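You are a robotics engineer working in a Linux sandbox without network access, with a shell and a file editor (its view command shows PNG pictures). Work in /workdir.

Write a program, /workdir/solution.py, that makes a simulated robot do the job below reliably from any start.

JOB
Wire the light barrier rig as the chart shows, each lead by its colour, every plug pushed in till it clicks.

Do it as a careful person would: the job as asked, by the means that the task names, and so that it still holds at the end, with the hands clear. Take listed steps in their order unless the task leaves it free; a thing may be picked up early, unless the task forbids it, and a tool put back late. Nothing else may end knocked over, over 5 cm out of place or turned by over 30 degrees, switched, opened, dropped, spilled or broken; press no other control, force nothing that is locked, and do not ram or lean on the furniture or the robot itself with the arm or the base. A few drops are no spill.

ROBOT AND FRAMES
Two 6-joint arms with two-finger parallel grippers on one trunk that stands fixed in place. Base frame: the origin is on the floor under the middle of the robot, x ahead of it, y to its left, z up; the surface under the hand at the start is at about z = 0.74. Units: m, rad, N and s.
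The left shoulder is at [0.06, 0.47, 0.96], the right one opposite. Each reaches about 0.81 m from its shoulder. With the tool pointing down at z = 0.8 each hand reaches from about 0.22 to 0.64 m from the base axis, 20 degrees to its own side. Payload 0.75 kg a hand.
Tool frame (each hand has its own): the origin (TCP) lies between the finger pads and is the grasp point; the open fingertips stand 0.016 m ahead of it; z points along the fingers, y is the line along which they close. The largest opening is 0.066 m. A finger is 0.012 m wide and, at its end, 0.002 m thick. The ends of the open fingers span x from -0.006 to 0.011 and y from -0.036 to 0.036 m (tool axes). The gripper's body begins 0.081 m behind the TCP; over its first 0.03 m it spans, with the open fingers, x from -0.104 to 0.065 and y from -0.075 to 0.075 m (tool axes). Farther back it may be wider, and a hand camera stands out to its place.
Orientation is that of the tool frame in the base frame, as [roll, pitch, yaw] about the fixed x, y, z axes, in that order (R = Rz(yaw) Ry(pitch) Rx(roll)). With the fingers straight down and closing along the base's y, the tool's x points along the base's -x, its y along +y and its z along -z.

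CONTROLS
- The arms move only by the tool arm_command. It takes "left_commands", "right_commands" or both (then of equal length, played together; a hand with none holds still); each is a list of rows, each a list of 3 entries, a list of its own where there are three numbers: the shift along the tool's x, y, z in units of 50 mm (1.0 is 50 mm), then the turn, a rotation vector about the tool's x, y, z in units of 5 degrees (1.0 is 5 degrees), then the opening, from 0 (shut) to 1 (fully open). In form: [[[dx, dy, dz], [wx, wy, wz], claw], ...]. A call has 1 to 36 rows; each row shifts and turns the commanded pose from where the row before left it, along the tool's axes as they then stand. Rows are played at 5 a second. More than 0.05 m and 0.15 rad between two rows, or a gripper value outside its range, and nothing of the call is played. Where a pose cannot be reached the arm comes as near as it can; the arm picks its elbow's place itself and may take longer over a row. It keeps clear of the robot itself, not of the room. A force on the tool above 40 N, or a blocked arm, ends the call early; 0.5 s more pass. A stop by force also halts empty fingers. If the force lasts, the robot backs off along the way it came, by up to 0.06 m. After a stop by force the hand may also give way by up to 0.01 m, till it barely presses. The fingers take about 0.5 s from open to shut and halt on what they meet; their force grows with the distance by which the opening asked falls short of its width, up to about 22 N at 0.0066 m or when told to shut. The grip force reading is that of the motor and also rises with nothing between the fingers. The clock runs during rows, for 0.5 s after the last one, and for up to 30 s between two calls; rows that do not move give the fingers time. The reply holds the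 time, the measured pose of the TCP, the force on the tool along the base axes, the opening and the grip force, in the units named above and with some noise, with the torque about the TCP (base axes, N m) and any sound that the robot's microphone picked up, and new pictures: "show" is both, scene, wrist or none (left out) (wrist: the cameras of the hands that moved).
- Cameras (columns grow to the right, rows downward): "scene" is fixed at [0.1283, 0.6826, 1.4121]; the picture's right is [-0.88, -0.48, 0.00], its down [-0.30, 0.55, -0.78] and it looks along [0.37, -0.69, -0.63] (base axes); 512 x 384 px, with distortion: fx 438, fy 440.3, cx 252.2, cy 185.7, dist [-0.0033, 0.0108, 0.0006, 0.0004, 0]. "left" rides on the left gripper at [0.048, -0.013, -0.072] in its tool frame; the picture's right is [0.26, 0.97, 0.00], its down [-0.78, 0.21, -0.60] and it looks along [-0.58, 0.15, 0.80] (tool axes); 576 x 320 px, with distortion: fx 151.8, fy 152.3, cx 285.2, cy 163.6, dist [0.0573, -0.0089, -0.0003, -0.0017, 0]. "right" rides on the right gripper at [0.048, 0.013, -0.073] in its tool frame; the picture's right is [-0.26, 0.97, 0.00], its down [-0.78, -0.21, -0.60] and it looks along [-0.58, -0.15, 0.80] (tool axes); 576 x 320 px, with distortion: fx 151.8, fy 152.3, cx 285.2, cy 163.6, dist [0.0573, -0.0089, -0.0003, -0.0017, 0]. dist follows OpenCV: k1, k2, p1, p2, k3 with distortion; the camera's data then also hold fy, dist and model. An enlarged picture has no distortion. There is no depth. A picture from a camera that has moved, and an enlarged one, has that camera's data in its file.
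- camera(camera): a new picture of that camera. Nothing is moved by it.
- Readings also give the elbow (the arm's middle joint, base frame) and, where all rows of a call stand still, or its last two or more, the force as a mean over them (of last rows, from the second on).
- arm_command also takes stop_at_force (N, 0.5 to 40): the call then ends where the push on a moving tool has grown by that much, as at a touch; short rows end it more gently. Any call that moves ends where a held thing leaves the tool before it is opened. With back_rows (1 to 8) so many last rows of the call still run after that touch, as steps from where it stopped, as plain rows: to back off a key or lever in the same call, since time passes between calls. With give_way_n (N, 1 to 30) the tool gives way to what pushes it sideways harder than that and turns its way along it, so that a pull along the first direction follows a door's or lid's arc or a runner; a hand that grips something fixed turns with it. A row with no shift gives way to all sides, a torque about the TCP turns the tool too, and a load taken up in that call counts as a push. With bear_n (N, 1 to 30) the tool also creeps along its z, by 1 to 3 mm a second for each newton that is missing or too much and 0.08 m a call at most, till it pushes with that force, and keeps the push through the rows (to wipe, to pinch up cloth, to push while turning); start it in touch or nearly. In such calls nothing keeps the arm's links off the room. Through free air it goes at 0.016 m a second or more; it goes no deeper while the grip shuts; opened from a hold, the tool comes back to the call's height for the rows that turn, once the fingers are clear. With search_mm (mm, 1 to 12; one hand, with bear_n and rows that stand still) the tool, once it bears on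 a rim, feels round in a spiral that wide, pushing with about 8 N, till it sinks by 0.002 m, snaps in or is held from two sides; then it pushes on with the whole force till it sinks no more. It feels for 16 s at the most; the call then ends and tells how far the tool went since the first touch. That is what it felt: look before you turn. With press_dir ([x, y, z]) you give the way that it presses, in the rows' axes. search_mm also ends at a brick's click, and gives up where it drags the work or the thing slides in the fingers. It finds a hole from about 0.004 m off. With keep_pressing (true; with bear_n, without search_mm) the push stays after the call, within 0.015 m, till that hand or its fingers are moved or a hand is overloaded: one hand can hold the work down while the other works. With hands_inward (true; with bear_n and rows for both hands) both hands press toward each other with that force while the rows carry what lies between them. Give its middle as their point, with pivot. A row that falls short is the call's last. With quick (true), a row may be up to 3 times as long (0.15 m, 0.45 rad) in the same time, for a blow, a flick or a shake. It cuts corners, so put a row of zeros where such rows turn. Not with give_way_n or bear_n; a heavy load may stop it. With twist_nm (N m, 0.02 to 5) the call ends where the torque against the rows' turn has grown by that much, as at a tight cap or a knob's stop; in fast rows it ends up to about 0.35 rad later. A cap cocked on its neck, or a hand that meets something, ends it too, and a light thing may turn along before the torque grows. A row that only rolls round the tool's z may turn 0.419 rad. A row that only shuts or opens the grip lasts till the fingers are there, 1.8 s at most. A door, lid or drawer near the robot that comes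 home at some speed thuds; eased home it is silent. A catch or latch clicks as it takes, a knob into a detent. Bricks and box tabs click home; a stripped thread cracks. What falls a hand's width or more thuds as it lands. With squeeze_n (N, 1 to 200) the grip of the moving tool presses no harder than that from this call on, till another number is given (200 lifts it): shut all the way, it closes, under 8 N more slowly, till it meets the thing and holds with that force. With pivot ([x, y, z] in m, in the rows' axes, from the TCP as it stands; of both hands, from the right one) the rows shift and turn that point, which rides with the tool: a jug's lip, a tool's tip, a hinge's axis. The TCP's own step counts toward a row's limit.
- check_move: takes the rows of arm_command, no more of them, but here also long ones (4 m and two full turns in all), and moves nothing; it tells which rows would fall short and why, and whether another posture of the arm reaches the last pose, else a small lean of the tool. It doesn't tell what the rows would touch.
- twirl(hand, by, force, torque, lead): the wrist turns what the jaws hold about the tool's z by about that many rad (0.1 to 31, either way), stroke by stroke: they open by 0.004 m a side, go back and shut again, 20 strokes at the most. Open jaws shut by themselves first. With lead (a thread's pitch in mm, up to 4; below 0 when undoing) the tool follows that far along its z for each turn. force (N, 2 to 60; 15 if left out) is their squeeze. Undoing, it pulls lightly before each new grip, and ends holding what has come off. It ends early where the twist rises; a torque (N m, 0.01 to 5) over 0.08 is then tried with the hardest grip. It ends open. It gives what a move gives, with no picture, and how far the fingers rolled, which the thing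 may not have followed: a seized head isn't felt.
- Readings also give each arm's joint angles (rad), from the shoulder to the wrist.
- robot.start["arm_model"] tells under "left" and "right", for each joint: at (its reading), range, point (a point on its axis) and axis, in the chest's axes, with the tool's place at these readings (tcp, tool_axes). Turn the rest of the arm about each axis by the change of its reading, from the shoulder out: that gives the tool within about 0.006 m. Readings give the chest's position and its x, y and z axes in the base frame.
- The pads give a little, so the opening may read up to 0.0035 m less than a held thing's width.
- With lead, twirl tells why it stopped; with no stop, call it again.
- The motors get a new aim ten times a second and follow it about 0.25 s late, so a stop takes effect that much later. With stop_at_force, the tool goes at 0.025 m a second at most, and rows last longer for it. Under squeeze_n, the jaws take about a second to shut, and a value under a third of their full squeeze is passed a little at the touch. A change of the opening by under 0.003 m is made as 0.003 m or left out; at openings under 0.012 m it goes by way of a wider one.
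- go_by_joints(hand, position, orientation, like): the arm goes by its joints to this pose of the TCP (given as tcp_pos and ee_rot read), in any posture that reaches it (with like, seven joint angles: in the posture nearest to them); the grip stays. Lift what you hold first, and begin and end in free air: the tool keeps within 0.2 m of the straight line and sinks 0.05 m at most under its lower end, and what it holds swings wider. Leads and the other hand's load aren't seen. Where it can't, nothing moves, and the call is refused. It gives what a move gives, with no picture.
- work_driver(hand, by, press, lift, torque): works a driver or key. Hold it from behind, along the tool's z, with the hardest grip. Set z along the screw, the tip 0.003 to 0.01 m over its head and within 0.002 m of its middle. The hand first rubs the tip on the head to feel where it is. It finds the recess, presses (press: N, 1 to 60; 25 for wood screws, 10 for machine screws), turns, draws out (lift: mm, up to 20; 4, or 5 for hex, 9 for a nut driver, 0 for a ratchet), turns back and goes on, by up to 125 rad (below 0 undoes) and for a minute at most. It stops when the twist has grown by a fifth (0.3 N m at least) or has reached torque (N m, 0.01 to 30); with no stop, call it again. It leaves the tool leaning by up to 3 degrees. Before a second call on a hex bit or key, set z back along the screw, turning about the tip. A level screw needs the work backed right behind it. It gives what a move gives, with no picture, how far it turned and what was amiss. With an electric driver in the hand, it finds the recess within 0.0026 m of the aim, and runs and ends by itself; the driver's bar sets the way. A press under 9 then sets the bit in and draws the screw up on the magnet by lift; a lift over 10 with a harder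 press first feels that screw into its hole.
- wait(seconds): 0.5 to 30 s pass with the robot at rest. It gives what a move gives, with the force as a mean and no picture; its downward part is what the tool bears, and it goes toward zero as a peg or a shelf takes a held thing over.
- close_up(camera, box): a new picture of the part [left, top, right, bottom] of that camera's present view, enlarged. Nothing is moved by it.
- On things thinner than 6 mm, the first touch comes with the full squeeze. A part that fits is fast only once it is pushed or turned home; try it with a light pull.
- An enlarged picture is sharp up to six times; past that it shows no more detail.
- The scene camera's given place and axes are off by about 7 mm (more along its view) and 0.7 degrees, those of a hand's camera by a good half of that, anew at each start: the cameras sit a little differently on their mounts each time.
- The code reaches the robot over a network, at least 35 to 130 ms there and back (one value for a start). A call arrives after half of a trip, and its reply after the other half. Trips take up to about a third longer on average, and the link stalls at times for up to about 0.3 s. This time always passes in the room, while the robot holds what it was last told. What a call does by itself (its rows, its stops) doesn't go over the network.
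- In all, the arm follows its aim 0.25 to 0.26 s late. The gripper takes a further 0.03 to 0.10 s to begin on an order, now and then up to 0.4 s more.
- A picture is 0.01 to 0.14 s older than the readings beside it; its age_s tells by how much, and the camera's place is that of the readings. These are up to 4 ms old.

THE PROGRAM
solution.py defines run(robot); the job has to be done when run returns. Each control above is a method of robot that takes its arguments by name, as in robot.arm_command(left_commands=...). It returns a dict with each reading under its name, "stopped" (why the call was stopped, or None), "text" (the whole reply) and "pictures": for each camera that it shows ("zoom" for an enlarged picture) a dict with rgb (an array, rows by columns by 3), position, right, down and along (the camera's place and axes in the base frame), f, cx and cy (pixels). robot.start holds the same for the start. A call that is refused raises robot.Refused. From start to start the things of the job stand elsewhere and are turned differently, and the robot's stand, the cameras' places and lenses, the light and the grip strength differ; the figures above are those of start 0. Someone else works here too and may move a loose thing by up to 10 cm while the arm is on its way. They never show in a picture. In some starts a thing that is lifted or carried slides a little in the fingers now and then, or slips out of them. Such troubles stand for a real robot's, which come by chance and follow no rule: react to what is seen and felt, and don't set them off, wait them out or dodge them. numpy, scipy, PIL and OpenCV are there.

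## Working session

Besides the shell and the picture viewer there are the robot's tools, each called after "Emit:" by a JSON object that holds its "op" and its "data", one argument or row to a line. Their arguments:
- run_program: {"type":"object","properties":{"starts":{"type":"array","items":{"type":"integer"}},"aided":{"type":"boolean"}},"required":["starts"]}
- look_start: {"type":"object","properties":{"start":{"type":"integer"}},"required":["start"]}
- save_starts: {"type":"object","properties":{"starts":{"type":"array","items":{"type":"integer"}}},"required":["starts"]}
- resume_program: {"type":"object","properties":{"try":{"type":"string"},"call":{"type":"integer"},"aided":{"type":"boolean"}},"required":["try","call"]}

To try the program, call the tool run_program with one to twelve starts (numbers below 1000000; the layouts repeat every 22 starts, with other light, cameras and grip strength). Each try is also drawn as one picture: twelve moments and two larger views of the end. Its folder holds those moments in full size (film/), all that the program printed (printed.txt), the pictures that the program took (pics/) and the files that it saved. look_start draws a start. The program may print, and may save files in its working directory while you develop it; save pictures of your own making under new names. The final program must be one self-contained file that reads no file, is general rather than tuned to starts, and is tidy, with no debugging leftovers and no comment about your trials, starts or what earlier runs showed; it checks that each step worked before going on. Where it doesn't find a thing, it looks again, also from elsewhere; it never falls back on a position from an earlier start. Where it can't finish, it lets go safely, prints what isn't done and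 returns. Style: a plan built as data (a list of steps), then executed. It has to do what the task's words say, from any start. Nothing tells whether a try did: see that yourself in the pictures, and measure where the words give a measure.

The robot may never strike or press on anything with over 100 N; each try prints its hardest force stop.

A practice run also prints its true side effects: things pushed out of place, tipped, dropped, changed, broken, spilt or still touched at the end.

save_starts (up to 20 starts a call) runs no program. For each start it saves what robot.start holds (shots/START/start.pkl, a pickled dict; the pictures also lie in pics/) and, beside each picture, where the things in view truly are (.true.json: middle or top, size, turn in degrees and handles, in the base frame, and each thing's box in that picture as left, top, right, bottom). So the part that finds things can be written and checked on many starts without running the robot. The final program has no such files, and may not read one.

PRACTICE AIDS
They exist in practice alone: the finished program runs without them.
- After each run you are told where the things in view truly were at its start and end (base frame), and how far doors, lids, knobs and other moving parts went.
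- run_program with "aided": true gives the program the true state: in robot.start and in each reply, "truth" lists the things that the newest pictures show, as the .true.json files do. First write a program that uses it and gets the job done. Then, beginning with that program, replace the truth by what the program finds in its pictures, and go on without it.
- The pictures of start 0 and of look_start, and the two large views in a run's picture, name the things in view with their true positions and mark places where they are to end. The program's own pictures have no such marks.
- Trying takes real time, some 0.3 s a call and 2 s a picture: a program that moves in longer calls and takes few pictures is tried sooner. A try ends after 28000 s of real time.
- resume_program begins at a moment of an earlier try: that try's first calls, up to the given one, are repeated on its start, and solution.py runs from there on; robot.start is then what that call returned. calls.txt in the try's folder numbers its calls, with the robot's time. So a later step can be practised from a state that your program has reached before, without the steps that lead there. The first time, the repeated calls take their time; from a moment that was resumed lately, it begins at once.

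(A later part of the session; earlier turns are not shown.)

```bash
cd /workdir && ls && wc -l src/*.py && ls old old/src_ctx5
```

```text
aims.py
base.py
brief.py
build.py
det.py
devtail.py
e1.py
ed.py
hd.py
insp.py
kin.py
last.py
lay.py
maps.py
mk.py
mont.py
old
pics
pics.py
pushes.py
runs
sc.py
shots
showlog.py
solution.py
src
start0
stops.py
t1.py
t2.py
t3.py
t4.py
t5.py
t6.py
t7.py
t8.py
tr.py
v
vis.py
x1.py
    1 src/0_dev.py
  176 src/a_geom.py
  225 src/b_arm.py
  105 src/c_see.py
  142 src/d_rig.py
  152 src/e_plugs.py
   88 src/f_grips.py
  613 src/g_job.py
 1502 total
old:
a_geom.py
ba.py
geo.py
src_ctx3
src_ctx4
src_ctx5
t1.py
t2.py
t3.py
t4.py
t5.py
t6.py
t7.py
t8.py
t9.py

old/src_ctx5:
0_dev.py
a_geom.py
b_arm.py
c_see.py
d_rig.py
e_plugs.py
f_grips.py
g_job.py
```

```bash
cd /workdir && cat src/a_geom.py src/b_arm.py
```

```text
"""Wire the light barrier rig as its chart shows.

The hands first measure the sockets, which also calibrates their joints and cameras, and read the
chart. From that a plan is built as a list of steps, and each step is carried out and checked.
"""
import copy
import itertools
import re
from collections import Counter
from dataclasses import astuple, dataclass
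from typing import Callable

import cv2
import numpy as np
from numpy.linalg import inv, norm
from scipy.optimize import least_squares
from scipy.spatial.transform import Rotation
from scipy.special import ndtr

MM = 0.001
DEG = np.pi / 180
UP = np.array([0.0, 0.0, 1.0])
TABLE = 0.74
MAT_COLOUR = np.array([106.0, 140.0, 122.0])

# The rig: a row of level sockets, each marked by a thin bright ring.
SOCKET_HEIGHT = TABLE + 36 * MM
RING_RADIUS = 5.61 * MM
RING_WIDTH = 0.65 * MM
PORT_PITCH = 48 * MM
SOCKET_NAMES = ("SENDER", "RECEIVER", "port 1", "port 2", "port 3", "port 4", "VALVE", "LAMP")
SOCKET_PLACES = np.array([315, 195, 72, 24, -24, -72, -195, -315]) * MM
DEVICE_HEIGHTS = np.array([64, 64, 64, 64, 64, 64, 88, 104]) * MM
PORTS = (2, 3, 4, 5)

# A plug, measured back from its tip: pin, metal nut, coloured body, boot.
PLUG_RADIUS = 7.5 * MM
NUT_FRONT, BODY_FRONT, BODY_BACK, PLUG_LENGTH = 10.75 * MM, 22 * MM, 53.4 * MM, 65 * MM
HOME_DEPTH = 10.5 * MM
CABLE_LENGTH = 0.56
LYING_HEIGHT = TABLE + PLUG_RADIUS
COLOURS = ("yellow", "orange", "black", "purple")


class Setback(Exception):
    """An action did not have the effect that it should."""


# ---------------------------------------------------------------------------------- geometry

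def unit(v):
    v = np.asarray(v, float)
    return v / norm(v, axis=-1, keepdims=True)


def rotation(vector):
    return Rotation.from_rotvec(vector).as_matrix()


def heading(yaw):
    return np.array([np.cos(yaw), np.sin(yaw), 0.0])


def yaw_of(v):
    return np.arctan2(v[1], v[0])


def wrapped(angle):
    return (angle + np.pi) % (2 * np.pi) - np.pi


def frame(origin, axes=np.eye(3)):
    pose = np.eye(4)
    pose[:3, :3], pose[:3, 3] = axes, origin
    return pose


def pointing(origin, direction):
    """The frame whose x is the given direction and whose y is level."""
    ahead, left = unit(direction), unit(np.cross(UP, direction))
    return frame(origin, np.column_stack([ahead, left, np.cross(ahead, left)]))


def attitude(yaw, pitch=0.0, roll=0.0):
    """Tool axes for fingers that point down, swung forward by pitch and to the left by roll."""
    return Rotation.from_euler("ZXY", [yaw, roll, -pitch]).as_matrix() @ np.diag([-1.0, 1.0, -1.0])


def placed(pose, points):
    return np.asarray(points) @ pose[:3, :3].T + pose[:3, 3]


def shifted(pose, shift):
    return frame(pose[:3, 3] + shift, pose[:3, :3])


def nudged(pose, twist):
    """The pose shifted by twist[:3] and turned about its own origin by twist[3:]."""
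    return frame(pose[:3, 3] + twist[:3], rotation(twist[3:]) @ pose[:3, :3])


def twist_between(start, end):
    return np.r_[end[:3, 3] - start[:3, 3], Rotation.from_matrix(end[:3, :3] @ start[:3, :3].T).as_rotvec()]


def plane_grid(centre, across, down, width, height, cell):
    """The points of a rectangle in space, laid out like the pixels of a picture."""
    u, v = (cell * (np.arange(n) - (n - 1) / 2) for n in (round(width / cell), round(height / cell)))
    return centre + u[None, :, None] * across + v[:, None, None] * down


def lattice(*axes):
    return np.stack(np.meshgrid(*axes, indexing="ij"), -1).reshape(-1, len(axes))


class View:
    """A hand camera's picture, with its lens and its pose."""

    def __init__(self, picture, arm):
        self.rgb = (picture["rgb"] * arm.colour_gain).astype(np.float32)
        self.focal = np.array([picture["f"], picture.get("fy") or picture["f"]])
        self.centre = np.array([picture["cx"], picture["cy"]])
        self.radial = picture.get("dist", (0.0, 0.0))[:2]
        axes = Rotation.from_matrix(np.column_stack([picture[key] for key in ("right", "down", "along")]))
        self.read_pose = frame(picture["position"], axes.as_matrix())
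        self.arm, self.joints, self.read_tool = arm, arm.joints, arm.read_pose
        self.opening = arm.reading("opening")
        self.locate()

    def locate(self):
        """Work out where the tool and the camera truly were, by the arm's present calibration."""
        self.tool = self.arm.corrected(self.read_tool, self.joints)
        self.pose = self.tool @ self.arm.mount_error() @ inv(self.read_tool) @ self.read_pose
        self.origin, self.axes = self.pose[:3, 3], self.pose[:3, :3]

    def project(self, points):
        local = (points - self.origin) @ self.axes
        flat = np.clip(local[..., :2] / np.maximum(local[..., 2:], 1e-4), -9, 9)
        r2 = np.minimum((flat * flat).sum(-1, keepdims=True), 5.0)
        return flat * (1 + r2 * (self.radial[0] + r2 * self.radial[1])) * self.focal + self.centre

    def rays(self, pixels):
        flat = (np.asarray(pixels, float) - self.centre) / self.focal
        return unit(np.concatenate([flat, np.ones_like(flat[..., :1])], -1) @ self.axes.T)

    def on_plane(self, pixels, point, normal):
        rays = self.rays(pixels)
        return self.origin + rays * ((point - self.origin) @ normal / (rays @ normal))[..., None]

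    def shows(self, points):
        pixels = self.project(points)
        return ((pixels >= 1) & (pixels <= np.array(self.rgb.shape[1::-1]) - 2)).all(-1)

    def shows_freely(self, points, margin=1.5 * MM):
        """Which points are in the picture and not behind one of the hand's own fingers."""
        eye = placed(inv(self.tool), self.origin) - FINGER_APEX
        rays, free = (points - self.origin) @ self.tool[:3, :3], self.shows(points)
        for back in np.arange(0, 61, 12) * MM:
            share = (-back - eye[2]) / np.maximum(rays[..., 2], 1e-6)
            x, y = eye[0] + share * rays[..., 0], eye[1] + share * rays[..., 1]
            free &= (share > 1) | (x > 0.3 * back + margin) | (abs(y) < self.opening / 2 + 0.1 * back - margin)
        return free

    def sample(self, pixels, image=None):
        return cv2.remap(self.rgb if image is None else image, pixels.astype(np.float32), None,
                         cv2.INTER_LINEAR, borderMode=cv2.BORDER_REPLICATE)

    def pixel_size(self, point):
        return (point - self.origin) @ self.axes[:, 2] / self.focal[0]

    def flatten(self, grid):
        """The picture redrawn on a plane grid."""
        middle = grid[len(grid) // 2, grid.shape[1] // 2]
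        blur = np.clip(0.5 * norm(grid[0, 1] - grid[0, 0]) / self.pixel_size(middle), 0.4, 3.0)
        return self.sample(self.project(grid), cv2.GaussianBlur(self.rgb, (0, 0), blur))


# -------------------------------------------------------------------------------------- arms

FULL_OPENING = 66 * MM
FINGER_APEX = np.array([8.7, 0.0, 16.0]) * MM
JOINT_STIFFNESS = np.array([70.0, 220.0, 300.0, 70.0, 135.0, 10.0])
JOINT_DROOP = np.array([0.0, -20.0, -5.0, -4.0, -2.0, 1.0]) * 1e-3
JOINT_FRICTION = np.array([1.5, 13.0, 6.5, 2.0, 3.0, 3.0]) * 1e-3
ALL_JOINTS, STIFF_ELBOW = [0, 1, 2, 3, 4, 5], [0, 1, 4]


class Chain:
    """The kinematics of one arm."""

    def __init__(self, start, side):
        model, chest = start["arm_model"][side], np.array(start["chest position"])
        self.used = [i for i, axis in enumerate(model["axis"]) if np.any(axis)]
        self.axes = unit(np.array(model["axis"])[self.used])
        self.points = np.array(model["point"])[self.used] + chest
        self.rest = np.array(model["at"])[self.used]
        self.limits = np.array(model["range"])[self.used]
        self.tool = frame(model["tcp"] + chest, Rotation.from_matrix(np.transpose(model["tool_axes"])).as_matrix())

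    def pose_and_jacobian(self, joints):
        axes, points, link = [], [], np.eye(4)
        for axis, point, turn in zip(self.axes, self.points, rotation(self.axes * (joints - self.rest)[:, None])):
            axes.append(link[:3, :3] @ axis)
            points.append(placed(link, point))
            link = link @ frame(point - turn @ point, turn)
        pose = link @ self.tool
        return pose, np.hstack([np.cross(axes, pose[:3, 3] - points), axes]).T

    def pose(self, joints):
        return self.pose_and_jacobian(joints)[0]

    def solve(self, goal, joints=None):
        """The joint angles, elbow up, that put the tool at the goal; None if there are none."""
        if joints is None:
            sense, bearing = self.axes[0, 2], yaw_of(goal[:3, 3] - self.points[0])
            swivel = wrapped(bearing - yaw_of(np.cross(goal[:3, 1], UP)))
            joints = np.array([sense * bearing, 0.4, 1.7, 0.0, 1.0, sense * swivel])
        for _ in range(30):
            pose, jacobian = self.pose_and_jacobian(joints)
            miss = twist_between(pose, goal)
            if norm(miss) < 1e-5:
                return joints
            step = np.linalg.solve(jacobian.T @ jacobian + 1e-6 * np.eye(6), jacobian.T @ miss)
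            joints = joints + step * min(1.0, 0.4 / norm(step))
        return None

    def leeway(self, goal):
        """How far (rad) the joints stay from their stops, a stretched elbow and a straight wrist."""
        joints = self.solve(goal)
        if joints is None:
            return -1.0
        return min((joints - self.limits[:, 0]).min(), (self.limits[:, 1] - joints).min(),
                   joints[2] - 0.5, joints[4] - 0.1)


class Arm:
    """One arm with its gripper and camera. Poses are true ones unless they are called read."""

    def __init__(self, robot, side):
        self.robot, self.side, self.reply = robot, side, robot.start
        self.sign = 1 if side == "left" else -1
        self.chain = Chain(robot.start, side)
        self.joint_errors, self.mount_twist = np.zeros(6), np.zeros(6)
        self.aim, self.goal, self.claw, self.adrift = self.read_pose, self.pose, 1.0, True
        self.lean, self.heard, self.colour_gain = np.zeros(6), [], np.ones(3)
        self.lens = View(robot.start["pictures"][side], self)

    def reading(self, name):
        return np.array(self.reply[f"{self.side}_{name}"])

    @property
    def joints(self):
        return self.reading("joint angles")[self.chain.used]

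    @property
    def read_pose(self):
        return frame(self.reading("tcp_pos"), Rotation.from_euler("xyz", self.reading("ee_rot")).as_matrix())

    @property
    def pose(self):
        return self.corrected(self.read_pose, self.joints)

    @property
    def jacobian(self):
        return self.chain.pose_and_jacobian(self.joints + self.joint_errors)[1]

    def corrected(self, read_pose, joints):
        return self.chain.pose(joints + self.joint_errors) @ inv(self.chain.pose(joints)) @ read_pose

    def mount_error(self):
        return nudged(frame(FINGER_APEX), self.mount_twist) @ frame(-FINGER_APEX)

    def station(self, x, y, z, yaw, pitch, roll=0):
        """A pose given in m and degrees for the left hand, mirrored for the right."""
        return frame([x, self.sign * y, z], attitude(self.sign * yaw * DEG, pitch * DEG, self.sign * roll * DEG))

    def rows(self, aims):
        """The command rows that lead the commanded pose through the aims."""
        rows = []
        for start, end in zip([self.aim] + aims, aims):
            twist = twist_between(np.eye(4), inv(start) @ end)
            count = int(max(norm(twist[:3]) / 0.045, norm(twist[3:]) / 0.145)) + 1
            shift, turn = twist[:3] / count, twist[3:] / count
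            rows += [[(rotation(-i * turn) @ shift / 0.05).tolist(), (turn / (5 * DEG)).tolist(), float(self.claw)]
                     for i in range(count)]
        return rows

    def steer(self, aims, **options):
        rows = self.rows(aims)
        for first in range(0, len(rows), 36):
            self.reply = self.robot.arm_command(**{f"{self.side}_commands": rows[first:first + 36]},
                                                show="none", **options)
            self.heard += re.findall(r"\w+", str(self.reply.get("heard", "")))
            if self.reply["stopped"] or "out of reach" in self.reply["text"]:
                self.aim, self.goal, self.adrift = self.read_pose, self.pose, True
                raise Setback(self.reply["stopped"] or f"the {self.side} hand fell short")
        self.aim = aims[-1]

    def anchor(self):
        """Command the present pose outright: rows are relative, and at the start or after a stop the aim is not known."""
        self.aim = self.chain.pose(self.joints + JOINT_DROOP)
        try:
            self.reply = self.robot.go_by_joints(
                hand=self.side, position=self.aim[:3, 3].tolist(), like=self.reading("joint angles").tolist(),
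                orientation=Rotation.from_matrix(self.aim[:3, :3]).as_euler("xyz").tolist())
        except self.robot.Refused as refusal:
            raise Setback(str(refusal)) from refusal
        self.goal, self.adrift = self.pose, bool(self.reply["stopped"])

    def route(self, goals, stride):
        """Aims on straight lines through the goals, leading each joint by what its friction takes."""
        joints, aims = self.joints, []
        for goal in goals:
            first, last = joints, self.chain.solve(goal)
            if last is None:
                raise Setback(f"the {self.side} hand cannot reach that far")
            last = last - self.joint_errors
            start, end = self.chain.pose(first)[:3, 3], self.chain.pose(last)[:3, 3]
            count = int(max(norm(end - start) / stride, abs(last - first).max() / 0.12)) + 1
            for share in np.arange(1, count + 1) / count:
                between = first + share * (last - first)
                on_line = frame(start + share * (end - start), self.chain.pose(between)[:3, :3])
                solved = self.chain.solve(on_line, between)
                before, joints = joints, between if solved is None else solved
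                self.lean_toward(joints - before)
                aims.append(self.chain.pose(joints + JOINT_DROOP + JOINT_FRICTION * self.lean))
        return aims

    def lean_toward(self, turns):
        """Note which way (-1 to 1) each joint is driven against its friction, and give the change."""
        before, self.lean = self.lean, np.clip(self.lean + turns / 0.002, -1, 1)
        return self.lean - before

    def move(self, *goals, stride=35 * MM):
        self.steer(self.route(goals, stride))
        self.goal = goals[-1]

    def edge_to(self, goal, gain=0.5):
        """A short move that also makes up for a share of what the last one missed."""
        miss = twist_between(self.pose, self.goal)
        step = twist_between(self.goal, goal) + miss * min(gain, 10 * MM / max(norm(miss[:3]), MM))
        reversal = 0.8 * JOINT_FRICTION * self.lean_toward(np.linalg.solve(self.jacobian, step))
        self.steer([nudged(self.aim, step + self.jacobian @ reversal)])
        self.goal = goal

    def press(self, direction, forces, moving):
        """Add each of the forces in turn to the present push, following what gives way with the moving joints.

        The other joints only bear their load, so their friction stays out of the force reading.
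        """
        aim, start, joints, jacobian = self.aim, self.pose[:3, 3], self.joints, self.jacobian
        turns = np.zeros(6)
        turns[moving] = np.linalg.solve(jacobian[:len(moving), moving], np.r_[direction, 0, 0, 0][:len(moving)])
        if norm(jacobian[3:] @ turns) > 0.4 * DEG / MM:
            print('WRIST', norm(jacobian[3:] @ turns))  #dev
            turns = np.linalg.solve(jacobian, np.r_[direction, 0, 0, 0])
        reversal, self.lean = JOINT_FRICTION * (np.sign(turns) - self.lean), np.sign(turns)
        for force in forces:
            advance = (self.pose[:3, 3] - start) @ direction
            lead = reversal + advance * turns + force * direction @ jacobian[:3] / JOINT_STIFFNESS
            self.steer([nudged(aim, twist_between(self.chain.pose(joints), self.chain.pose(joints + lead)))])
            yield force

    def relax(self):
        """Stay in place and stop pushing."""
        self.lean = np.zeros(6)
        self.steer([self.chain.pose(self.joints + JOINT_DROOP)])
        self.goal = self.pose

    def set_opening(self, width):
        self.claw = width / FULL_OPENING
        self.steer([self.aim] * 2)

    def zoom(self, box):
        reply = self.robot.close_up(camera=self.side, box=[float(edge) for edge in box])
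        return View(reply["pictures"]["zoom"], self)

    def present_view(self):
        """The camera's whole field as it stands now, without a new picture."""
        view = copy.copy(self.lens)
        view.read_pose = self.read_pose @ inv(view.read_tool) @ view.read_pose
        view.joints, view.read_tool, view.opening = self.joints, self.read_pose, self.reading("opening")
        view.locate()
        return view

    def look_at(self, points):
        """An enlarged picture that takes in all the points."""
        pixels = self.present_view().project(np.asarray(points))
        size = np.array(self.lens.rgb.shape[1::-1])
        half = size * np.clip((np.ptp(pixels, axis=0) / size).max(), 1 / 6, 0.9) / 2
        middle = np.clip((pixels.min(0) + pixels.max(0)) / 2, half, size - half)
        return self.zoom(np.r_[middle - half, middle + half])

    def look_around(self, point, radius):
        return self.look_at(point + radius * np.vstack([np.eye(3), -np.eye(3)]))

    def look_wide(self):
        """The two enlarged halves of the strip that the fingers leave free."""
        height, width = self.lens.rgb.shape[:2]
        return [self.zoom([left, 0, left + width / 2, height / 2]) for left in (0, width / 2)]
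```

```bash
cd /workdir && cat src/c_see.py src/d_rig.py
```

```text
# ------------------------------------------------------------------------- colours and edges

def ramp(value, none, full):
    return np.clip((value - none) / (full - none), 0, 1).astype(np.float32)


def classify(rgb, ground):
    """For each pixel, from 0 to 1, how much it looks like each material; ground is the backdrop's brightness."""
    logs = np.log(rgb + 8)
    red, blue, light = logs[..., 0] - logs[..., 1], logs[..., 2] - logs[..., 1], rgb.max(-1) / ground
    grey = ramp(abs(red), 0.2, 0.1) * ramp(abs(blue), 0.35, 0.2)
    black = ramp(light, 0.75, 0.55) * ramp(abs(red), 0.22, 0.12) * ramp(abs(blue), 0.4, 0.25)
    return {"yellow": ramp(blue, -0.3, -0.6) * ramp(red, -0.15, 0.0) * ramp(red, 0.42, 0.3),
            "orange": ramp(red, 0.3, 0.42) * ramp(blue, -0.1, -0.3),
            "purple": ramp(blue, 0.15, 0.4) * ramp(red, 0.02, 0.2),
            "black": black,
            "bright": grey * ramp(light, 0.6, 0.85),
            "mat": ramp(red, -0.1, -0.17) * ramp(abs(blue + 0.12), 0.3, 0.2) * ramp(rgb[..., 1], 40, 55) * (1 - black)}


def mosaic(views, grid):
    """The views joined on a plane grid, which cells they show, and from where each cell was seen."""
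    image, eyes = np.zeros((2, *grid.shape), np.float32)
    nearest = np.full(grid.shape[:2], np.inf)
    for view in views:
        distance = np.where(view.shows_freely(grid), norm(grid - view.origin, axis=-1), np.inf)
        better = distance < nearest
        image[better], eyes[better], nearest[better] = view.flatten(grid)[better], view.origin, distance[better]
    return image, np.isfinite(nearest), eyes


def balance_colours(arm):
    """Set the camera's gains so that the mat, which fills most of its view, has its proper colour."""
    pixels = np.vstack([view.rgb[::4, ::4].reshape(-1, 3) for view in arm.look_wide()])
    mat = pixels[classify(pixels, 255)["mat"] > 0.1]
    if len(mat) > 0.1 * len(pixels):
        arm.colour_gain = arm.colour_gain * MAT_COLOUR / np.median(mat, axis=0)


def edge_normals(view, points, tangents):
    pixels = view.project(points)
    along = unit(view.project(points + 0.1 * MM * tangents) - pixels)
    return pixels, along, along[:, ::-1] * [-1, 1]


def snap_outline(view, image, outline, state, spread, reaches):
    """Adjust the state till outline(state), points with their tangents, lies on the image's edges.

    spread is how far the state is expected to be from zero, and reaches are the distances over
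    which edges are sought, round by round. Also gives the share of points that found their edge.
    """
    image = cv2.GaussianBlur(image, (0, 0), 0.9)
    for reach in reaches:
        points, tangents = outline(state)
        pixels, along, normals = edge_normals(view, points, tangents)
        span = max(2.5, reach / view.pixel_size(points.mean(0)))
        offsets = np.arange(-span - 1, span + 1.01, 0.25)
        across = pixels[:, None] + offsets[:, None] * normals[:, None]
        profiles = np.mean([view.sample(across + slide * along[:, None], image) for slide in (-2, 0, 2)], axis=0)
        slopes = norm(np.atleast_3d(profiles[:, 8:] - profiles[:, :-8]), axis=2)
        offsets = offsets[4:-4]
        peaks = (slopes * np.exp(-(offsets / span) ** 2)).argmax(1)
        strength = slopes[np.arange(len(peaks)), peaks]
        crest = np.maximum(slopes - 0.7 * strength[:, None], 1e-6) * (abs(offsets - offsets[peaks, None]) < 3)
        edges = pixels + np.average(np.broadcast_to(offsets, crest.shape), 1, crest)[:, None] * normals
        weights = ramp(strength, 3, 15) * view.shows(points)

        def misses(trial):
            return ((view.project(outline(trial)[0]) - edges) * normals).sum(1)

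        state = least_squares(lambda trial: np.r_[np.arcsinh(misses(trial) / (0.1 * span)) * weights, trial / spread],
                              state, x_scale=spread, max_nfev=15).x
    return state, np.mean((abs(misses(state)) < 1.5) & (weights > 0.3))


def finger_outline(opening):
    """Points and tangents, in the tool frame, on the fingertips' edges as the camera sees them."""
    corners = np.array([[14.7, 15.8, -15], [8.7, 1.6, 16], [8.7, 0, 16], [-1.2, 0, 16], [-12.6, 3.2, -15]]) * MM
    points, tangents = [], []
    for side, (first, last) in itertools.product((1, -1), ((0, 1), (2, 3), (3, 4))):
        start, end = (corners[[first, last]] + [0, opening / 2, 0]) * [1, side, 1]
        points += list(np.linspace(start, end, 12)[1:-1])
        tangents += [side * unit(end - start)] * 10
    return np.array(points), np.array(tangents)


def camera_shift(views):
    """How far the camera sits from its given place, from pictures of the open fingers before changing backdrops."""
    view = views[0]
    backdrop = np.max([cv2.GaussianBlur(each.rgb.max(-1), (0, 0), 0.7) for each in views], axis=0)
    backdrop = np.clip(backdrop, 40, 150)
    points, tangents = finger_outline(FULL_OPENING)

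    def outline(shift):
        return placed(view.tool, points + view.arm.mount_twist[:3] - shift), tangents @ view.tool[:3, :3].T

    trials = lattice(*[np.arange(-16, 16.1, 1.25) * MM] * 3)
    pixels, normals = view.project(outline(trials[:, None])[0]), edge_normals(view, *outline(0))[2]
    contrast = view.sample(pixels + 3 * normals, backdrop) - view.sample(pixels - 3 * normals, backdrop)
    shift, support = snap_outline(view, backdrop, outline, trials[contrast.sum(1).argmax()],
                                  np.full(3, 10 * MM), (1.5 * MM, 0.7 * MM))
    DEBUG.append(support)  #dev
    return shift if support > 0.5 else None


# ----------------------------------------------------------------------------------- the rig

def find_ring(view, guess, inward, width, height):
    """The most ring-like spot in a window on the rig's front."""
    cell = 0.5 * MM
    grid = plane_grid(guess, np.cross(inward, UP), -UP, width + 16 * MM, height + 16 * MM, cell)
    light = np.log(view.flatten(grid).sum(-1) + 30)
    spokes = []
    for angle in np.arange(16) * np.pi / 8:
        def at(radius):
            shift = np.float32([[1, 0, -radius * np.cos(angle) / cell], [0, 1, -radius * np.sin(angle) / cell]])
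            return cv2.warpAffine(light, shift, light.shape[::-1], borderMode=cv2.BORDER_REPLICATE)
        spokes.append(np.maximum(at(RING_RADIUS - 0.3 * MM), at(RING_RADIUS + 0.4 * MM))
                      - np.maximum.reduce([at(0), at(2 * MM), at(3.6 * MM)]))
    score = np.sort(spokes, axis=0)[1:6].mean(0) * view.shows(grid)
    return grid[np.unravel_index(score.argmax(), score.shape)], score.max()


def fit_ring(view, guess, inward, width=24 * MM, height=24 * MM):
    """The centre of the socket near the guess, its distance judged by its size; None if none shows."""
    centre, score = find_ring(view, guess, inward, width, height)
    if score < 0.08:
        return None
    for _ in range(2):
        pixel = view.pixel_size(centre)
        span = np.arange(-int(14 * MM / pixel), int(14 * MM / pixel) + 1, max(1, int(0.25 * MM / pixel)))
        pixels = lattice(span, span) + view.project(centre).astype(int)
        spots = view.on_plane(pixels, centre, inward)
        near = view.shows(spots) & (abs(norm(spots - centre, axis=1) - RING_RADIUS) < 1.4 * MM + 1.5 * pixel)
        if near.sum() < 40:
            return None
        rays, seen = view.rays(pixels[near]), view.rgb[pixels[near, 1], pixels[near, 0]]
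        shading = np.c_[np.ones(len(rays)), unit(spots[near] - centre) @ pointing(centre, inward)[:3, 1:3]]

        def misfit(state):
            middle = centre + state[:3] * MM - view.origin
            outside = norm(rays * (middle @ inward / (rays @ inward))[:, None] - middle, axis=1) - RING_RADIUS
            zones = ndtr((outside[:, None] + [1.0, RING_WIDTH / 2, -RING_WIDTH / 2]) / (pixel * np.exp(state[3])))
            basis = (zones[:, :, None] * shading[:, None]).reshape(len(rays), -1)
            return (seen - basis @ np.linalg.lstsq(basis, seen, rcond=None)[0]).ravel()

        fit = least_squares(misfit, np.zeros(4), method="lm", diff_step=1e-4, max_nfev=100)
        centre = centre + fit.x[:3] * MM
        if not 0.03 < view.pixel_size(centre) * view.focal[0] < 0.8:
            return None
    unexplained = fit.fun.var() / seen.var(0).mean()
    DEBUG.append((score, unexplained, np.exp(fit.x[3])))  #dev
    return centre if unexplained < 0.5 and np.exp(fit.x[3]) < 6 else None


def find_block(views):
    """Roughly where the yellow block is, or None."""
    grid = plane_grid(np.array([0.55, 0.0, SOCKET_HEIGHT]), -heading(90 * DEG), -heading(0), 0.9, 0.5, 3 * MM)
    image, seen, _ = mosaic(views, grid)
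    yellow = (classify(image, 255)["yellow"] * seen > 0.5).astype(np.uint8)
    count, labels, stats, _ = cv2.connectedComponentsWithStats(cv2.erode(yellow, np.ones((7, 7), np.uint8)))
    return grid[labels == 1 + stats[1:, cv2.CC_STAT_AREA].argmax()].mean(0) if count > 1 else None


def find_ports(view):
    """The block's four ports from left to right: the lowest even row of dark spots on yellow."""
    yellow = classify(cv2.GaussianBlur(view.rgb, (0, 0), 0.8), 255)["yellow"] > 0.5
    if not yellow.any():
        return None
    yellow &= view.rgb[..., 0] > 0.55 * np.median(view.rgb[yellow, 0])
    _, _, stats, middles = cv2.connectedComponentsWithStats((~yellow).astype(np.uint8))
    spots = view.on_plane(middles, SOCKET_HEIGHT * UP, UP)
    areas = stats[:, cv2.CC_STAT_AREA] * (view.pixel_size(spots) / RING_RADIUS) ** 2 / np.pi
    spots = sorted(spots[(areas > 0.3) & (areas < 2)], key=lambda spot: -spot[1])
    rows = []
    for row in itertools.combinations(spots, 4):
        gaps = np.diff(row, axis=0)
        if np.ptp(gaps, axis=0).max() < 0.15 * PORT_PITCH and abs(norm(gaps[1]) / PORT_PITCH - 1) < 0.25:
            rows.append(np.array(row))
    return min(rows, key=lambda row: row[:, 0].mean(), default=None)


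def read_chart(views, rig):
    """The lead colour for each socket from left to right, or None.

    Under the chart's row of devices eight lines hang side by side, one from each socket. Scan
    lines across the paper that cut just eight thin strokes, two of each colour, vote on their order.
    """
    votes = Counter()
    for slope in np.arange(-12, 13, 3) * DEG:
        axes = rig.pose[:3, :3] @ rotation([slope, 0, 0])
        grid = plane_grid(placed(rig.pose, [0.13, 0, 0.12]), -axes[:, 1], -axes[:, 2], 0.9, 0.3, MM)
        image, seen, _ = mosaic(views, grid[::3])
        white = np.percentile(image[seen].min(-1), 97) if seen.any() else 255
        paper = (image.min(-1) > 0.6 * white) & (image.min(-1) > 0.7 * image.max(-1))
        kinds = classify(image, 0.8 * white)
        likeness = np.stack([kinds[colour] * (0.3 if colour == "black" else 1) for colour in COLOURS], -1)
        for blank, row in zip(paper, likeness):
            changes = np.flatnonzero(np.diff(blank)) + 1
            strokes = [row[start:end].sum(0) for start, end in zip(changes, changes[1:])
                       if not blank[start] and 2 <= end - start <= 12]
            found = tuple(COLOURS[stroke.argmax()] for stroke in strokes if stroke.max() > 0.3)
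            if sorted(found) == sorted(COLOURS * 2):
                votes[found] += 1
    DEBUG.append(votes)  #dev
    return next((found for found, count in votes.most_common(1) if count >= 3), None)


class Rig:
    """The row of sockets. Its frame lies amid the block's ports, with x pointing into them."""

    def __init__(self, ports):
        self.pose = pointing(ports.mean(0), np.cross(ports[0] - ports[-1], UP))

    @property
    def inward(self):
        return self.pose[:3, 0]

    @property
    def sockets(self):
        return self.pose[:3, 3] + SOCKET_PLACES[:, None] * self.pose[:3, 1]

    def local(self, points):
        return placed(inv(self.pose), points)


def calibrate(rig, arms, sightings):
    """Fit the rig's place, the joints' zero errors and the cameras' turns to (view, socket, pixel) sightings."""
    def adopt(state):
        rig.pose = pointing([*state[:2], SOCKET_HEIGHT], heading(state[2]))
        for arm, errors in zip(arms, state[3:].reshape(len(arms), -1)):
            arm.joint_errors, arm.mount_twist[3:] = errors[:6].copy(), errors[6:]
        for view, _, _ in sightings:
            view.locate()

    def misfit(state):
        adopt(state)
        misses = [(view.project(rig.sockets[socket]) - pixel) / view.focal for view, socket, pixel in sightings]
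        return np.r_[np.arcsinh(np.ravel(misses) / 0.002), state[3:] / usual]

    usual = np.tile([20, 10, 10, 35, 20, 40, 6, 6, 6], len(arms)) * 1e-3
    start = np.r_[rig.pose[:2, 3], yaw_of(rig.inward),
                  np.ravel([np.r_[arm.joint_errors, arm.mount_twist[3:]] for arm in arms])]
    fit = least_squares(misfit, start, x_scale=0.01, ftol=1e-4, max_nfev=30)
    adopt(fit.x)
    return np.sinh(fit.fun[:2 * len(sightings)]) * 2  #dev
```

```bash
cd /workdir && cat src/e_plugs.py src/f_grips.py
```

```text
# --------------------------------------------------------------------------------- the plugs
# A plug's pose has its origin at the tip and its x along the way that the plug points.

TRACE_STEP = 8 * MM
ABOUT_TURN = frame(np.zeros(3), rotation(np.pi * UP))


def tail_of(plug):
    """The pose at which the cable leaves the plug, pointing along the cable."""
    return plug @ frame([-PLUG_LENGTH, 0, 0]) @ ABOUT_TURN


class Map:
    """A patch of the table seen from above, with what each spot of it looks like."""

    def __init__(self, views, pose, length, width, cell):
        self.pose, self.cell = pose, cell
        self.grid = plane_grid(pose[:3, 3], pose[:3, 0], pose[:3, 1], length, width, cell)
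        image, self.seen, self.eyes = mosaic(views, self.grid)
        self.image = image  #dev
        mat = classify(image, 255)["mat"] * self.seen
        window = (int(0.08 / cell),) * 2
        ground = (cv2.blur(image[..., 1] * mat, window) + 0.01 * MAT_COLOUR[1]) / (cv2.blur(mat, window) + 0.01)
        self.kinds = {name: likeness * self.seen for name, likeness in classify(image, ground).items()}

    def share(self, kinds, points):
        """How much of the table at these points, or at each row of them, looks like one of the kinds."""
        cells = placed(inv(self.pose), points)[..., :2] / self.cell + (np.array(self.seen.shape[::-1]) - 1) / 2
        rows = cells.reshape(-1, *cells.shape[-2:]).astype(np.float32)
        return sum(cv2.remap(self.kinds[kind], rows, None, cv2.INTER_LINEAR).mean(1).reshape(cells.shape[:-2])
                   for kind in kinds)

    def shown_at(self, point):
        """Where on the map a point above the table shows."""
        sights = unit(self.grid - self.eyes)
        misses = np.where(self.seen, norm(np.cross(point - self.eyes, sights), axis=-1), np.inf)
        return self.grid[np.unravel_index(misses.argmin(), misses.shape)]

    def flanks(self, kinds, plug, lengthwise, sideways):
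        """The lesser of the kinds' shares in two strips, given in mm, to the left and right of a plug."""
        strip = lattice(np.arange(*lengthwise), np.arange(*sideways), [0]) * MM
        return self.share(kinds, placed(plug, [strip, strip * [1, -1, 1]])).min()

    def cable_near(self, colour, guess, shifts, turns, stretch):
        """The best match for a stretch (mm) of cable along the guess, shifted aside and turned, and its share."""
        poses = [guess @ frame([0, shift * MM, 0], rotation(turn * DEG * UP)) for shift, turn in lattice(shifts, turns)]
        line, beside = (lattice(np.arange(*stretch), sides, [0]) * MM for sides in ([-1, 1], [-7, 7]))
        shares = (self.share([colour], np.array([placed(pose, line) for pose in poses]))
                  - 0.7 * self.share([colour], np.array([placed(pose, beside) for pose in poses])))
        best = (shares - abs(lattice(shifts, turns)) @ [0.01, 0.003]).argmax()
        return poses[best], shares[best]

    def trace(self, colour, start):
        """Poses along the cable that runs on from the start, as far as it shows."""
        course, hidden = [start], 0
        while hidden < 7 and len(course) < CABLE_LENGTH / TRACE_STEP:
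            pose, share = self.cable_near(colour, course[-1] @ frame([TRACE_STEP, 0, 0]),
                                          np.arange(-1 - 2 * hidden, 2 + 2 * hidden), np.arange(-40, 41, 5), (0, 18))
            hidden = 0 if share > 0.25 else hidden + 1
            course.append(course[-1] @ frame([TRACE_STEP, 0, 0]) if hidden else pose)
        return course[:len(course) - hidden]

    def plugs(self, colour, where):
        """The poses of what looks like a plug of that colour in the cells given, the likeliest first."""
        span = np.arange(-int(30 * MM / self.cell), int(30 * MM / self.cell) + 1) * self.cell
        x, y = np.meshgrid(span, span)
        middle, turns, scores = (BODY_FRONT + BODY_BACK) / 2, np.arange(0, 360, 7.5) * DEG, []
        for turn in turns:
            back, aside = middle - x * np.cos(turn) - y * np.sin(turn), y * np.cos(turn) - x * np.sin(turn)

            def cover(kind, first, last, offset, half_width):
                inside = np.minimum.reduce([back - first, last - back, half_width - abs(aside - offset)])
                weights = ramp(inside, -self.cell / 2, self.cell / 2)
                return cv2.filter2D(self.kinds[kind], -1, weights / weights.sum())

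            nut = NUT_FRONT, BODY_FRONT - MM, 0, PLUG_RADIUS - 2 * MM
            body = cover(colour, BODY_FRONT, BODY_BACK, 0, PLUG_RADIUS - MM)
            flanks = [cover(colour, BODY_FRONT, BODY_BACK, side * (PLUG_RADIUS + 3 * MM), 2 * MM) for side in (1, -1)]
            scores.append(body * (1 + 0.5 * cover("bright", *nut)) - 0.3 * cover(colour, *nut)
                          - 0.6 * np.minimum(*flanks) - 0.15 * np.maximum(*flanks))
        best, score, found = np.argmax(scores, axis=0), np.max(scores, axis=0) * where, []
        while score.max() > 0.75 and len(found) < 4:
            cell = np.unravel_index(score.argmax(), score.shape)
            direction = self.pose[:3, :3] @ heading(turns[best[cell]])
            plug = pointing(self.grid[cell] + middle * direction, direction)
            if self.flanks(["mat"], plug, (-70, -10), (9, 35)) > 0.1:
                found.append(plug)
                DEBUG.append(score.max())  #dev
            local = placed(inv(plug), self.grid)
            score[(abs(local[..., 0] + middle) < 30 * MM) & (abs(local[..., 1]) < 11 * MM)] = 0
        DEBUG.append(-score.max())  #dev
        return found


def on_plug(pose, eye, back, share, radius=PLUG_RADIUS):
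    """Points on the plug's mantle, so far back from the tip and so far round toward the contour seen from eye."""
    local = placed(inv(pose), eye)
    angle = np.arctan2(local[2], local[1]) + share * np.arccos(PLUG_RADIUS / norm(local[1:]))
    return placed(pose, np.column_stack([-back, radius * np.cos(angle), radius * np.sin(angle)]))


def fit_plug(view, guess, colour, spread):
    """The pose of the plug near the guess, or None if there is none.

    spread is how far it may be off: along, aside and up (mm), in pitch and in yaw (degrees).
    """
    spread = np.multiply(spread, [MM, MM, MM, DEG, DEG])
    pivot = frame([-(BODY_FRONT + BODY_BACK) / 2, 0, 0])
    mat = classify(view.rgb, 255)["mat"] > 0.5
    kinds = classify(cv2.GaussianBlur(view.rgb, (0, 0), 2), np.median(np.r_[view.rgb[mat, 1], MAT_COLOUR[1]]))

    def posed(state):
        return guess @ nudged(pivot, np.insert(state, 3, 0)) @ inv(pivot)

    def look(kind, states, backs, shares, radius=PLUG_RADIUS):
        back, share = lattice(np.multiply(backs, MM), shares).T

        def spots(state):
            return on_plug(posed(state), view.origin, back, share, radius)

        motions = np.array([spots(step) - spots(-step) for step in np.diag(spread)]) / 2
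        pixels = view.project(spots(0 * spread) + np.tensordot(states / spread, motions, 1))
        return view.sample(pixels, kinds[kind]).mean(1)

    def likeness(states):
        body = look(colour, states, (23.5, 26, 32, 40, 46, 50), (-0.6, -0.3, 0, 0.3, 0.6))
        nut = [(12.5, 15, 18, 20.5), (-0.4, -0.2, 0, 0.2, 0.4)]
        flanks = look(colour, states, (26, 34, 42, 46, 50), (-1, 1), PLUG_RADIUS + 2 * MM)
        return body - 0.5 * flanks + 0.5 * (look("bright", states, *nut) - look(colour, states, *nut))

    steps = [np.arange(-int(2.5 * size / step), int(2.5 * size / step) + 1) * step
             for size, step in zip(spread, [1.5 * MM, 1.5 * MM, 3 * MM, 8 * DEG, 5 * DEG])]
    trials = lattice(*steps)
    state = trials[(likeness(trials) - 0.02 * ((trials / spread) ** 2).sum(1)).argmax()]

    sides = lattice(np.linspace(NUT_FRONT + 1.5 * MM, BODY_BACK - 3 * MM, 22), [-1, 1])
    back, share = np.vstack([sides, lattice([NUT_FRONT, BODY_FRONT], np.linspace(-0.75, 0.75, 11))]).T
    free = view.shows_freely(on_plug(posed(state), view.origin, back, share), margin=0)
    back, share = back[free], share[free]
    if len(back) < 20:
        return None

    def outline(trial):
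        points, lengthwise = on_plug(posed(trial), view.origin, back, share), abs(share) == 1
        further = on_plug(posed(trial), view.origin, back + MM * lengthwise, share + 0.01 * ~lengthwise)
        return points, unit(further - points)

    state, support = snap_outline(view, view.rgb, outline, state, spread, np.array([2, 1.2, 0.6, 0.4]) * MM)
    DEBUG.append((view, outline(state)[0], state, support, likeness(state[None])[0]))  #dev
    return posed(state) if support > 0.45 and likeness(state[None])[0] > 0.5 else None


# ------------------------------------------------------------------------------------- grips

HOVER_OPENING = 38 * MM
USUAL_BACK = 31 * MM
GRIP_PLACES = np.r_[16:47:3, 72, 78, 84] * MM
GRIP_ATTITUDES = lattice((20, 30, 42, 0, -15), (0, 8, -8, 17, -17, 26, -26, 35, -35), (0, 180)) * DEG
PAD_MIDDLE = 3 * MM
FINGERTIPS = lattice([-1.2, 8.7], [-10.5, 10.5], [16]) * MM
HAND_HULL = MM * np.vstack(
    [lattice(np.linspace(-104, 65, 12), np.linspace(-75, 75, 11), [-81, -130]),
     lattice([30, 56], [-38, 0, 38], [-62])]
    + [lattice([-1.2 - 0.37 * up, 8.7 + 0.19 * up], np.array([-1, 1]) * (13.6 + 0.44 * up), [16 - up])
       for up in range(0, 97, 8)])
PLUG_ROOM = lattice(np.arange(-75, 11, 3), np.arange(-27, 28, 3), [0]) * MM
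STAND_FRONT, STAND_TOP = 0.176, 0.86


@dataclass(frozen=True)
class Grip:
    """How a hand takes a plug: how far back from its tip, at what pitch and roll, and turned how far from its line.

    With back at zero, it takes a spot of bare cable instead.
    """
    back: float
    pitch: float
    roll: float = 0.0
    turn: float = 0.0

    def tool(self, plug, gap=0.0):
        """The tool's pose, gap mm short of where its fingertips reach almost as low as a level plug's underside."""
        axes = attitude(yaw_of(plug[:3, 0]) + self.turn, self.pitch, self.roll)
        lowest = ((FINGERTIPS - [PAD_MIDDLE, 0, 0]) @ axes[2]).min()
        depth = (lowest + PLUG_RADIUS - 1 * MM) / axes[2, 2]
        return frame(placed(plug, [-self.back, 0, 0]) - axes @ [PAD_MIDDLE, 0, depth + gap * MM], axes)

    @property
    def held(self):
        """The plug's pose in the tool's frame, for a grip along its line."""
        return inv(Grip(self.back, self.pitch).tool(np.eye(4)))

    @property
    def opening(self):
        """How wide the fingers stand as they come down round the plug, or round the cable behind it."""
        return 24 * MM if 0 < self.back < PLUG_LENGTH else 17 * MM

    def fits_opening(self, opening):
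        """Whether the fingers have closed as far as they should."""
        return 12 * MM < opening < 15.5 * MM if 0 < self.back < PLUG_LENGTH else 1 * MM < opening < 9 * MM

    def footprint(self, plug):
        """The spots of the table that the fingertips come down on and sweep over."""
        sides = self.opening / 2 / MM + np.array([-2.5, -1, 1, 3])
        spots = lattice(np.linspace(-8, 8, 9), np.r_[-sides, sides], [0]) * MM
        return placed(plug @ frame([-self.back, 0, 0]), spots)


@dataclass(frozen=True)
class Approach:
    """The arm that pushes a plug in, and the pitch and roll of its hand."""
    arm: Arm
    pitch: float
    roll: float

    def takes(self, arm, grip):
        """Whether a plug in this grip can be pushed in without being laid down first."""
        return (arm is self.arm and grip.turn == 0 and np.isclose(grip.pitch, self.pitch)
                and abs(grip.roll) < 10 * DEG and 24 * MM < grip.back < 42 * MM)


def pushing_pose(tip, inward, roll, held):
    """The tool's pose that puts a plug, given in the tool's frame, at the tip's place, pointing inward."""
    return pointing(tip, inward) @ frame(np.zeros(3), rotation([roll, 0, 0])) @ inv(held)


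def stand_clearance(tool):
    points = placed(tool, HAND_HULL)
    return np.maximum(points[:, 0] - STAND_FRONT, points[:, 2] - STAND_TOP).min()


def headroom(tool, rig, seated):
    """How far the hand at this pose stays from the rig, the chart and the seated plugs."""
    points = placed(tool, HAND_HULL)
    x, y, z = rig.local(points).T[..., None]
    aside = abs(y - SOCKET_PLACES)
    devices = np.maximum(np.maximum(-x, aside - 32 * MM), points[:, 2:] - TABLE - DEVICE_HEIGHTS)
    plugs = np.maximum(-x - PLUG_LENGTH, np.maximum(aside, z) - PLUG_RADIUS)[:, sorted(seated)]
    return min(devices.min(), plugs.min(initial=1.0), 70 * MM - x.max())
```

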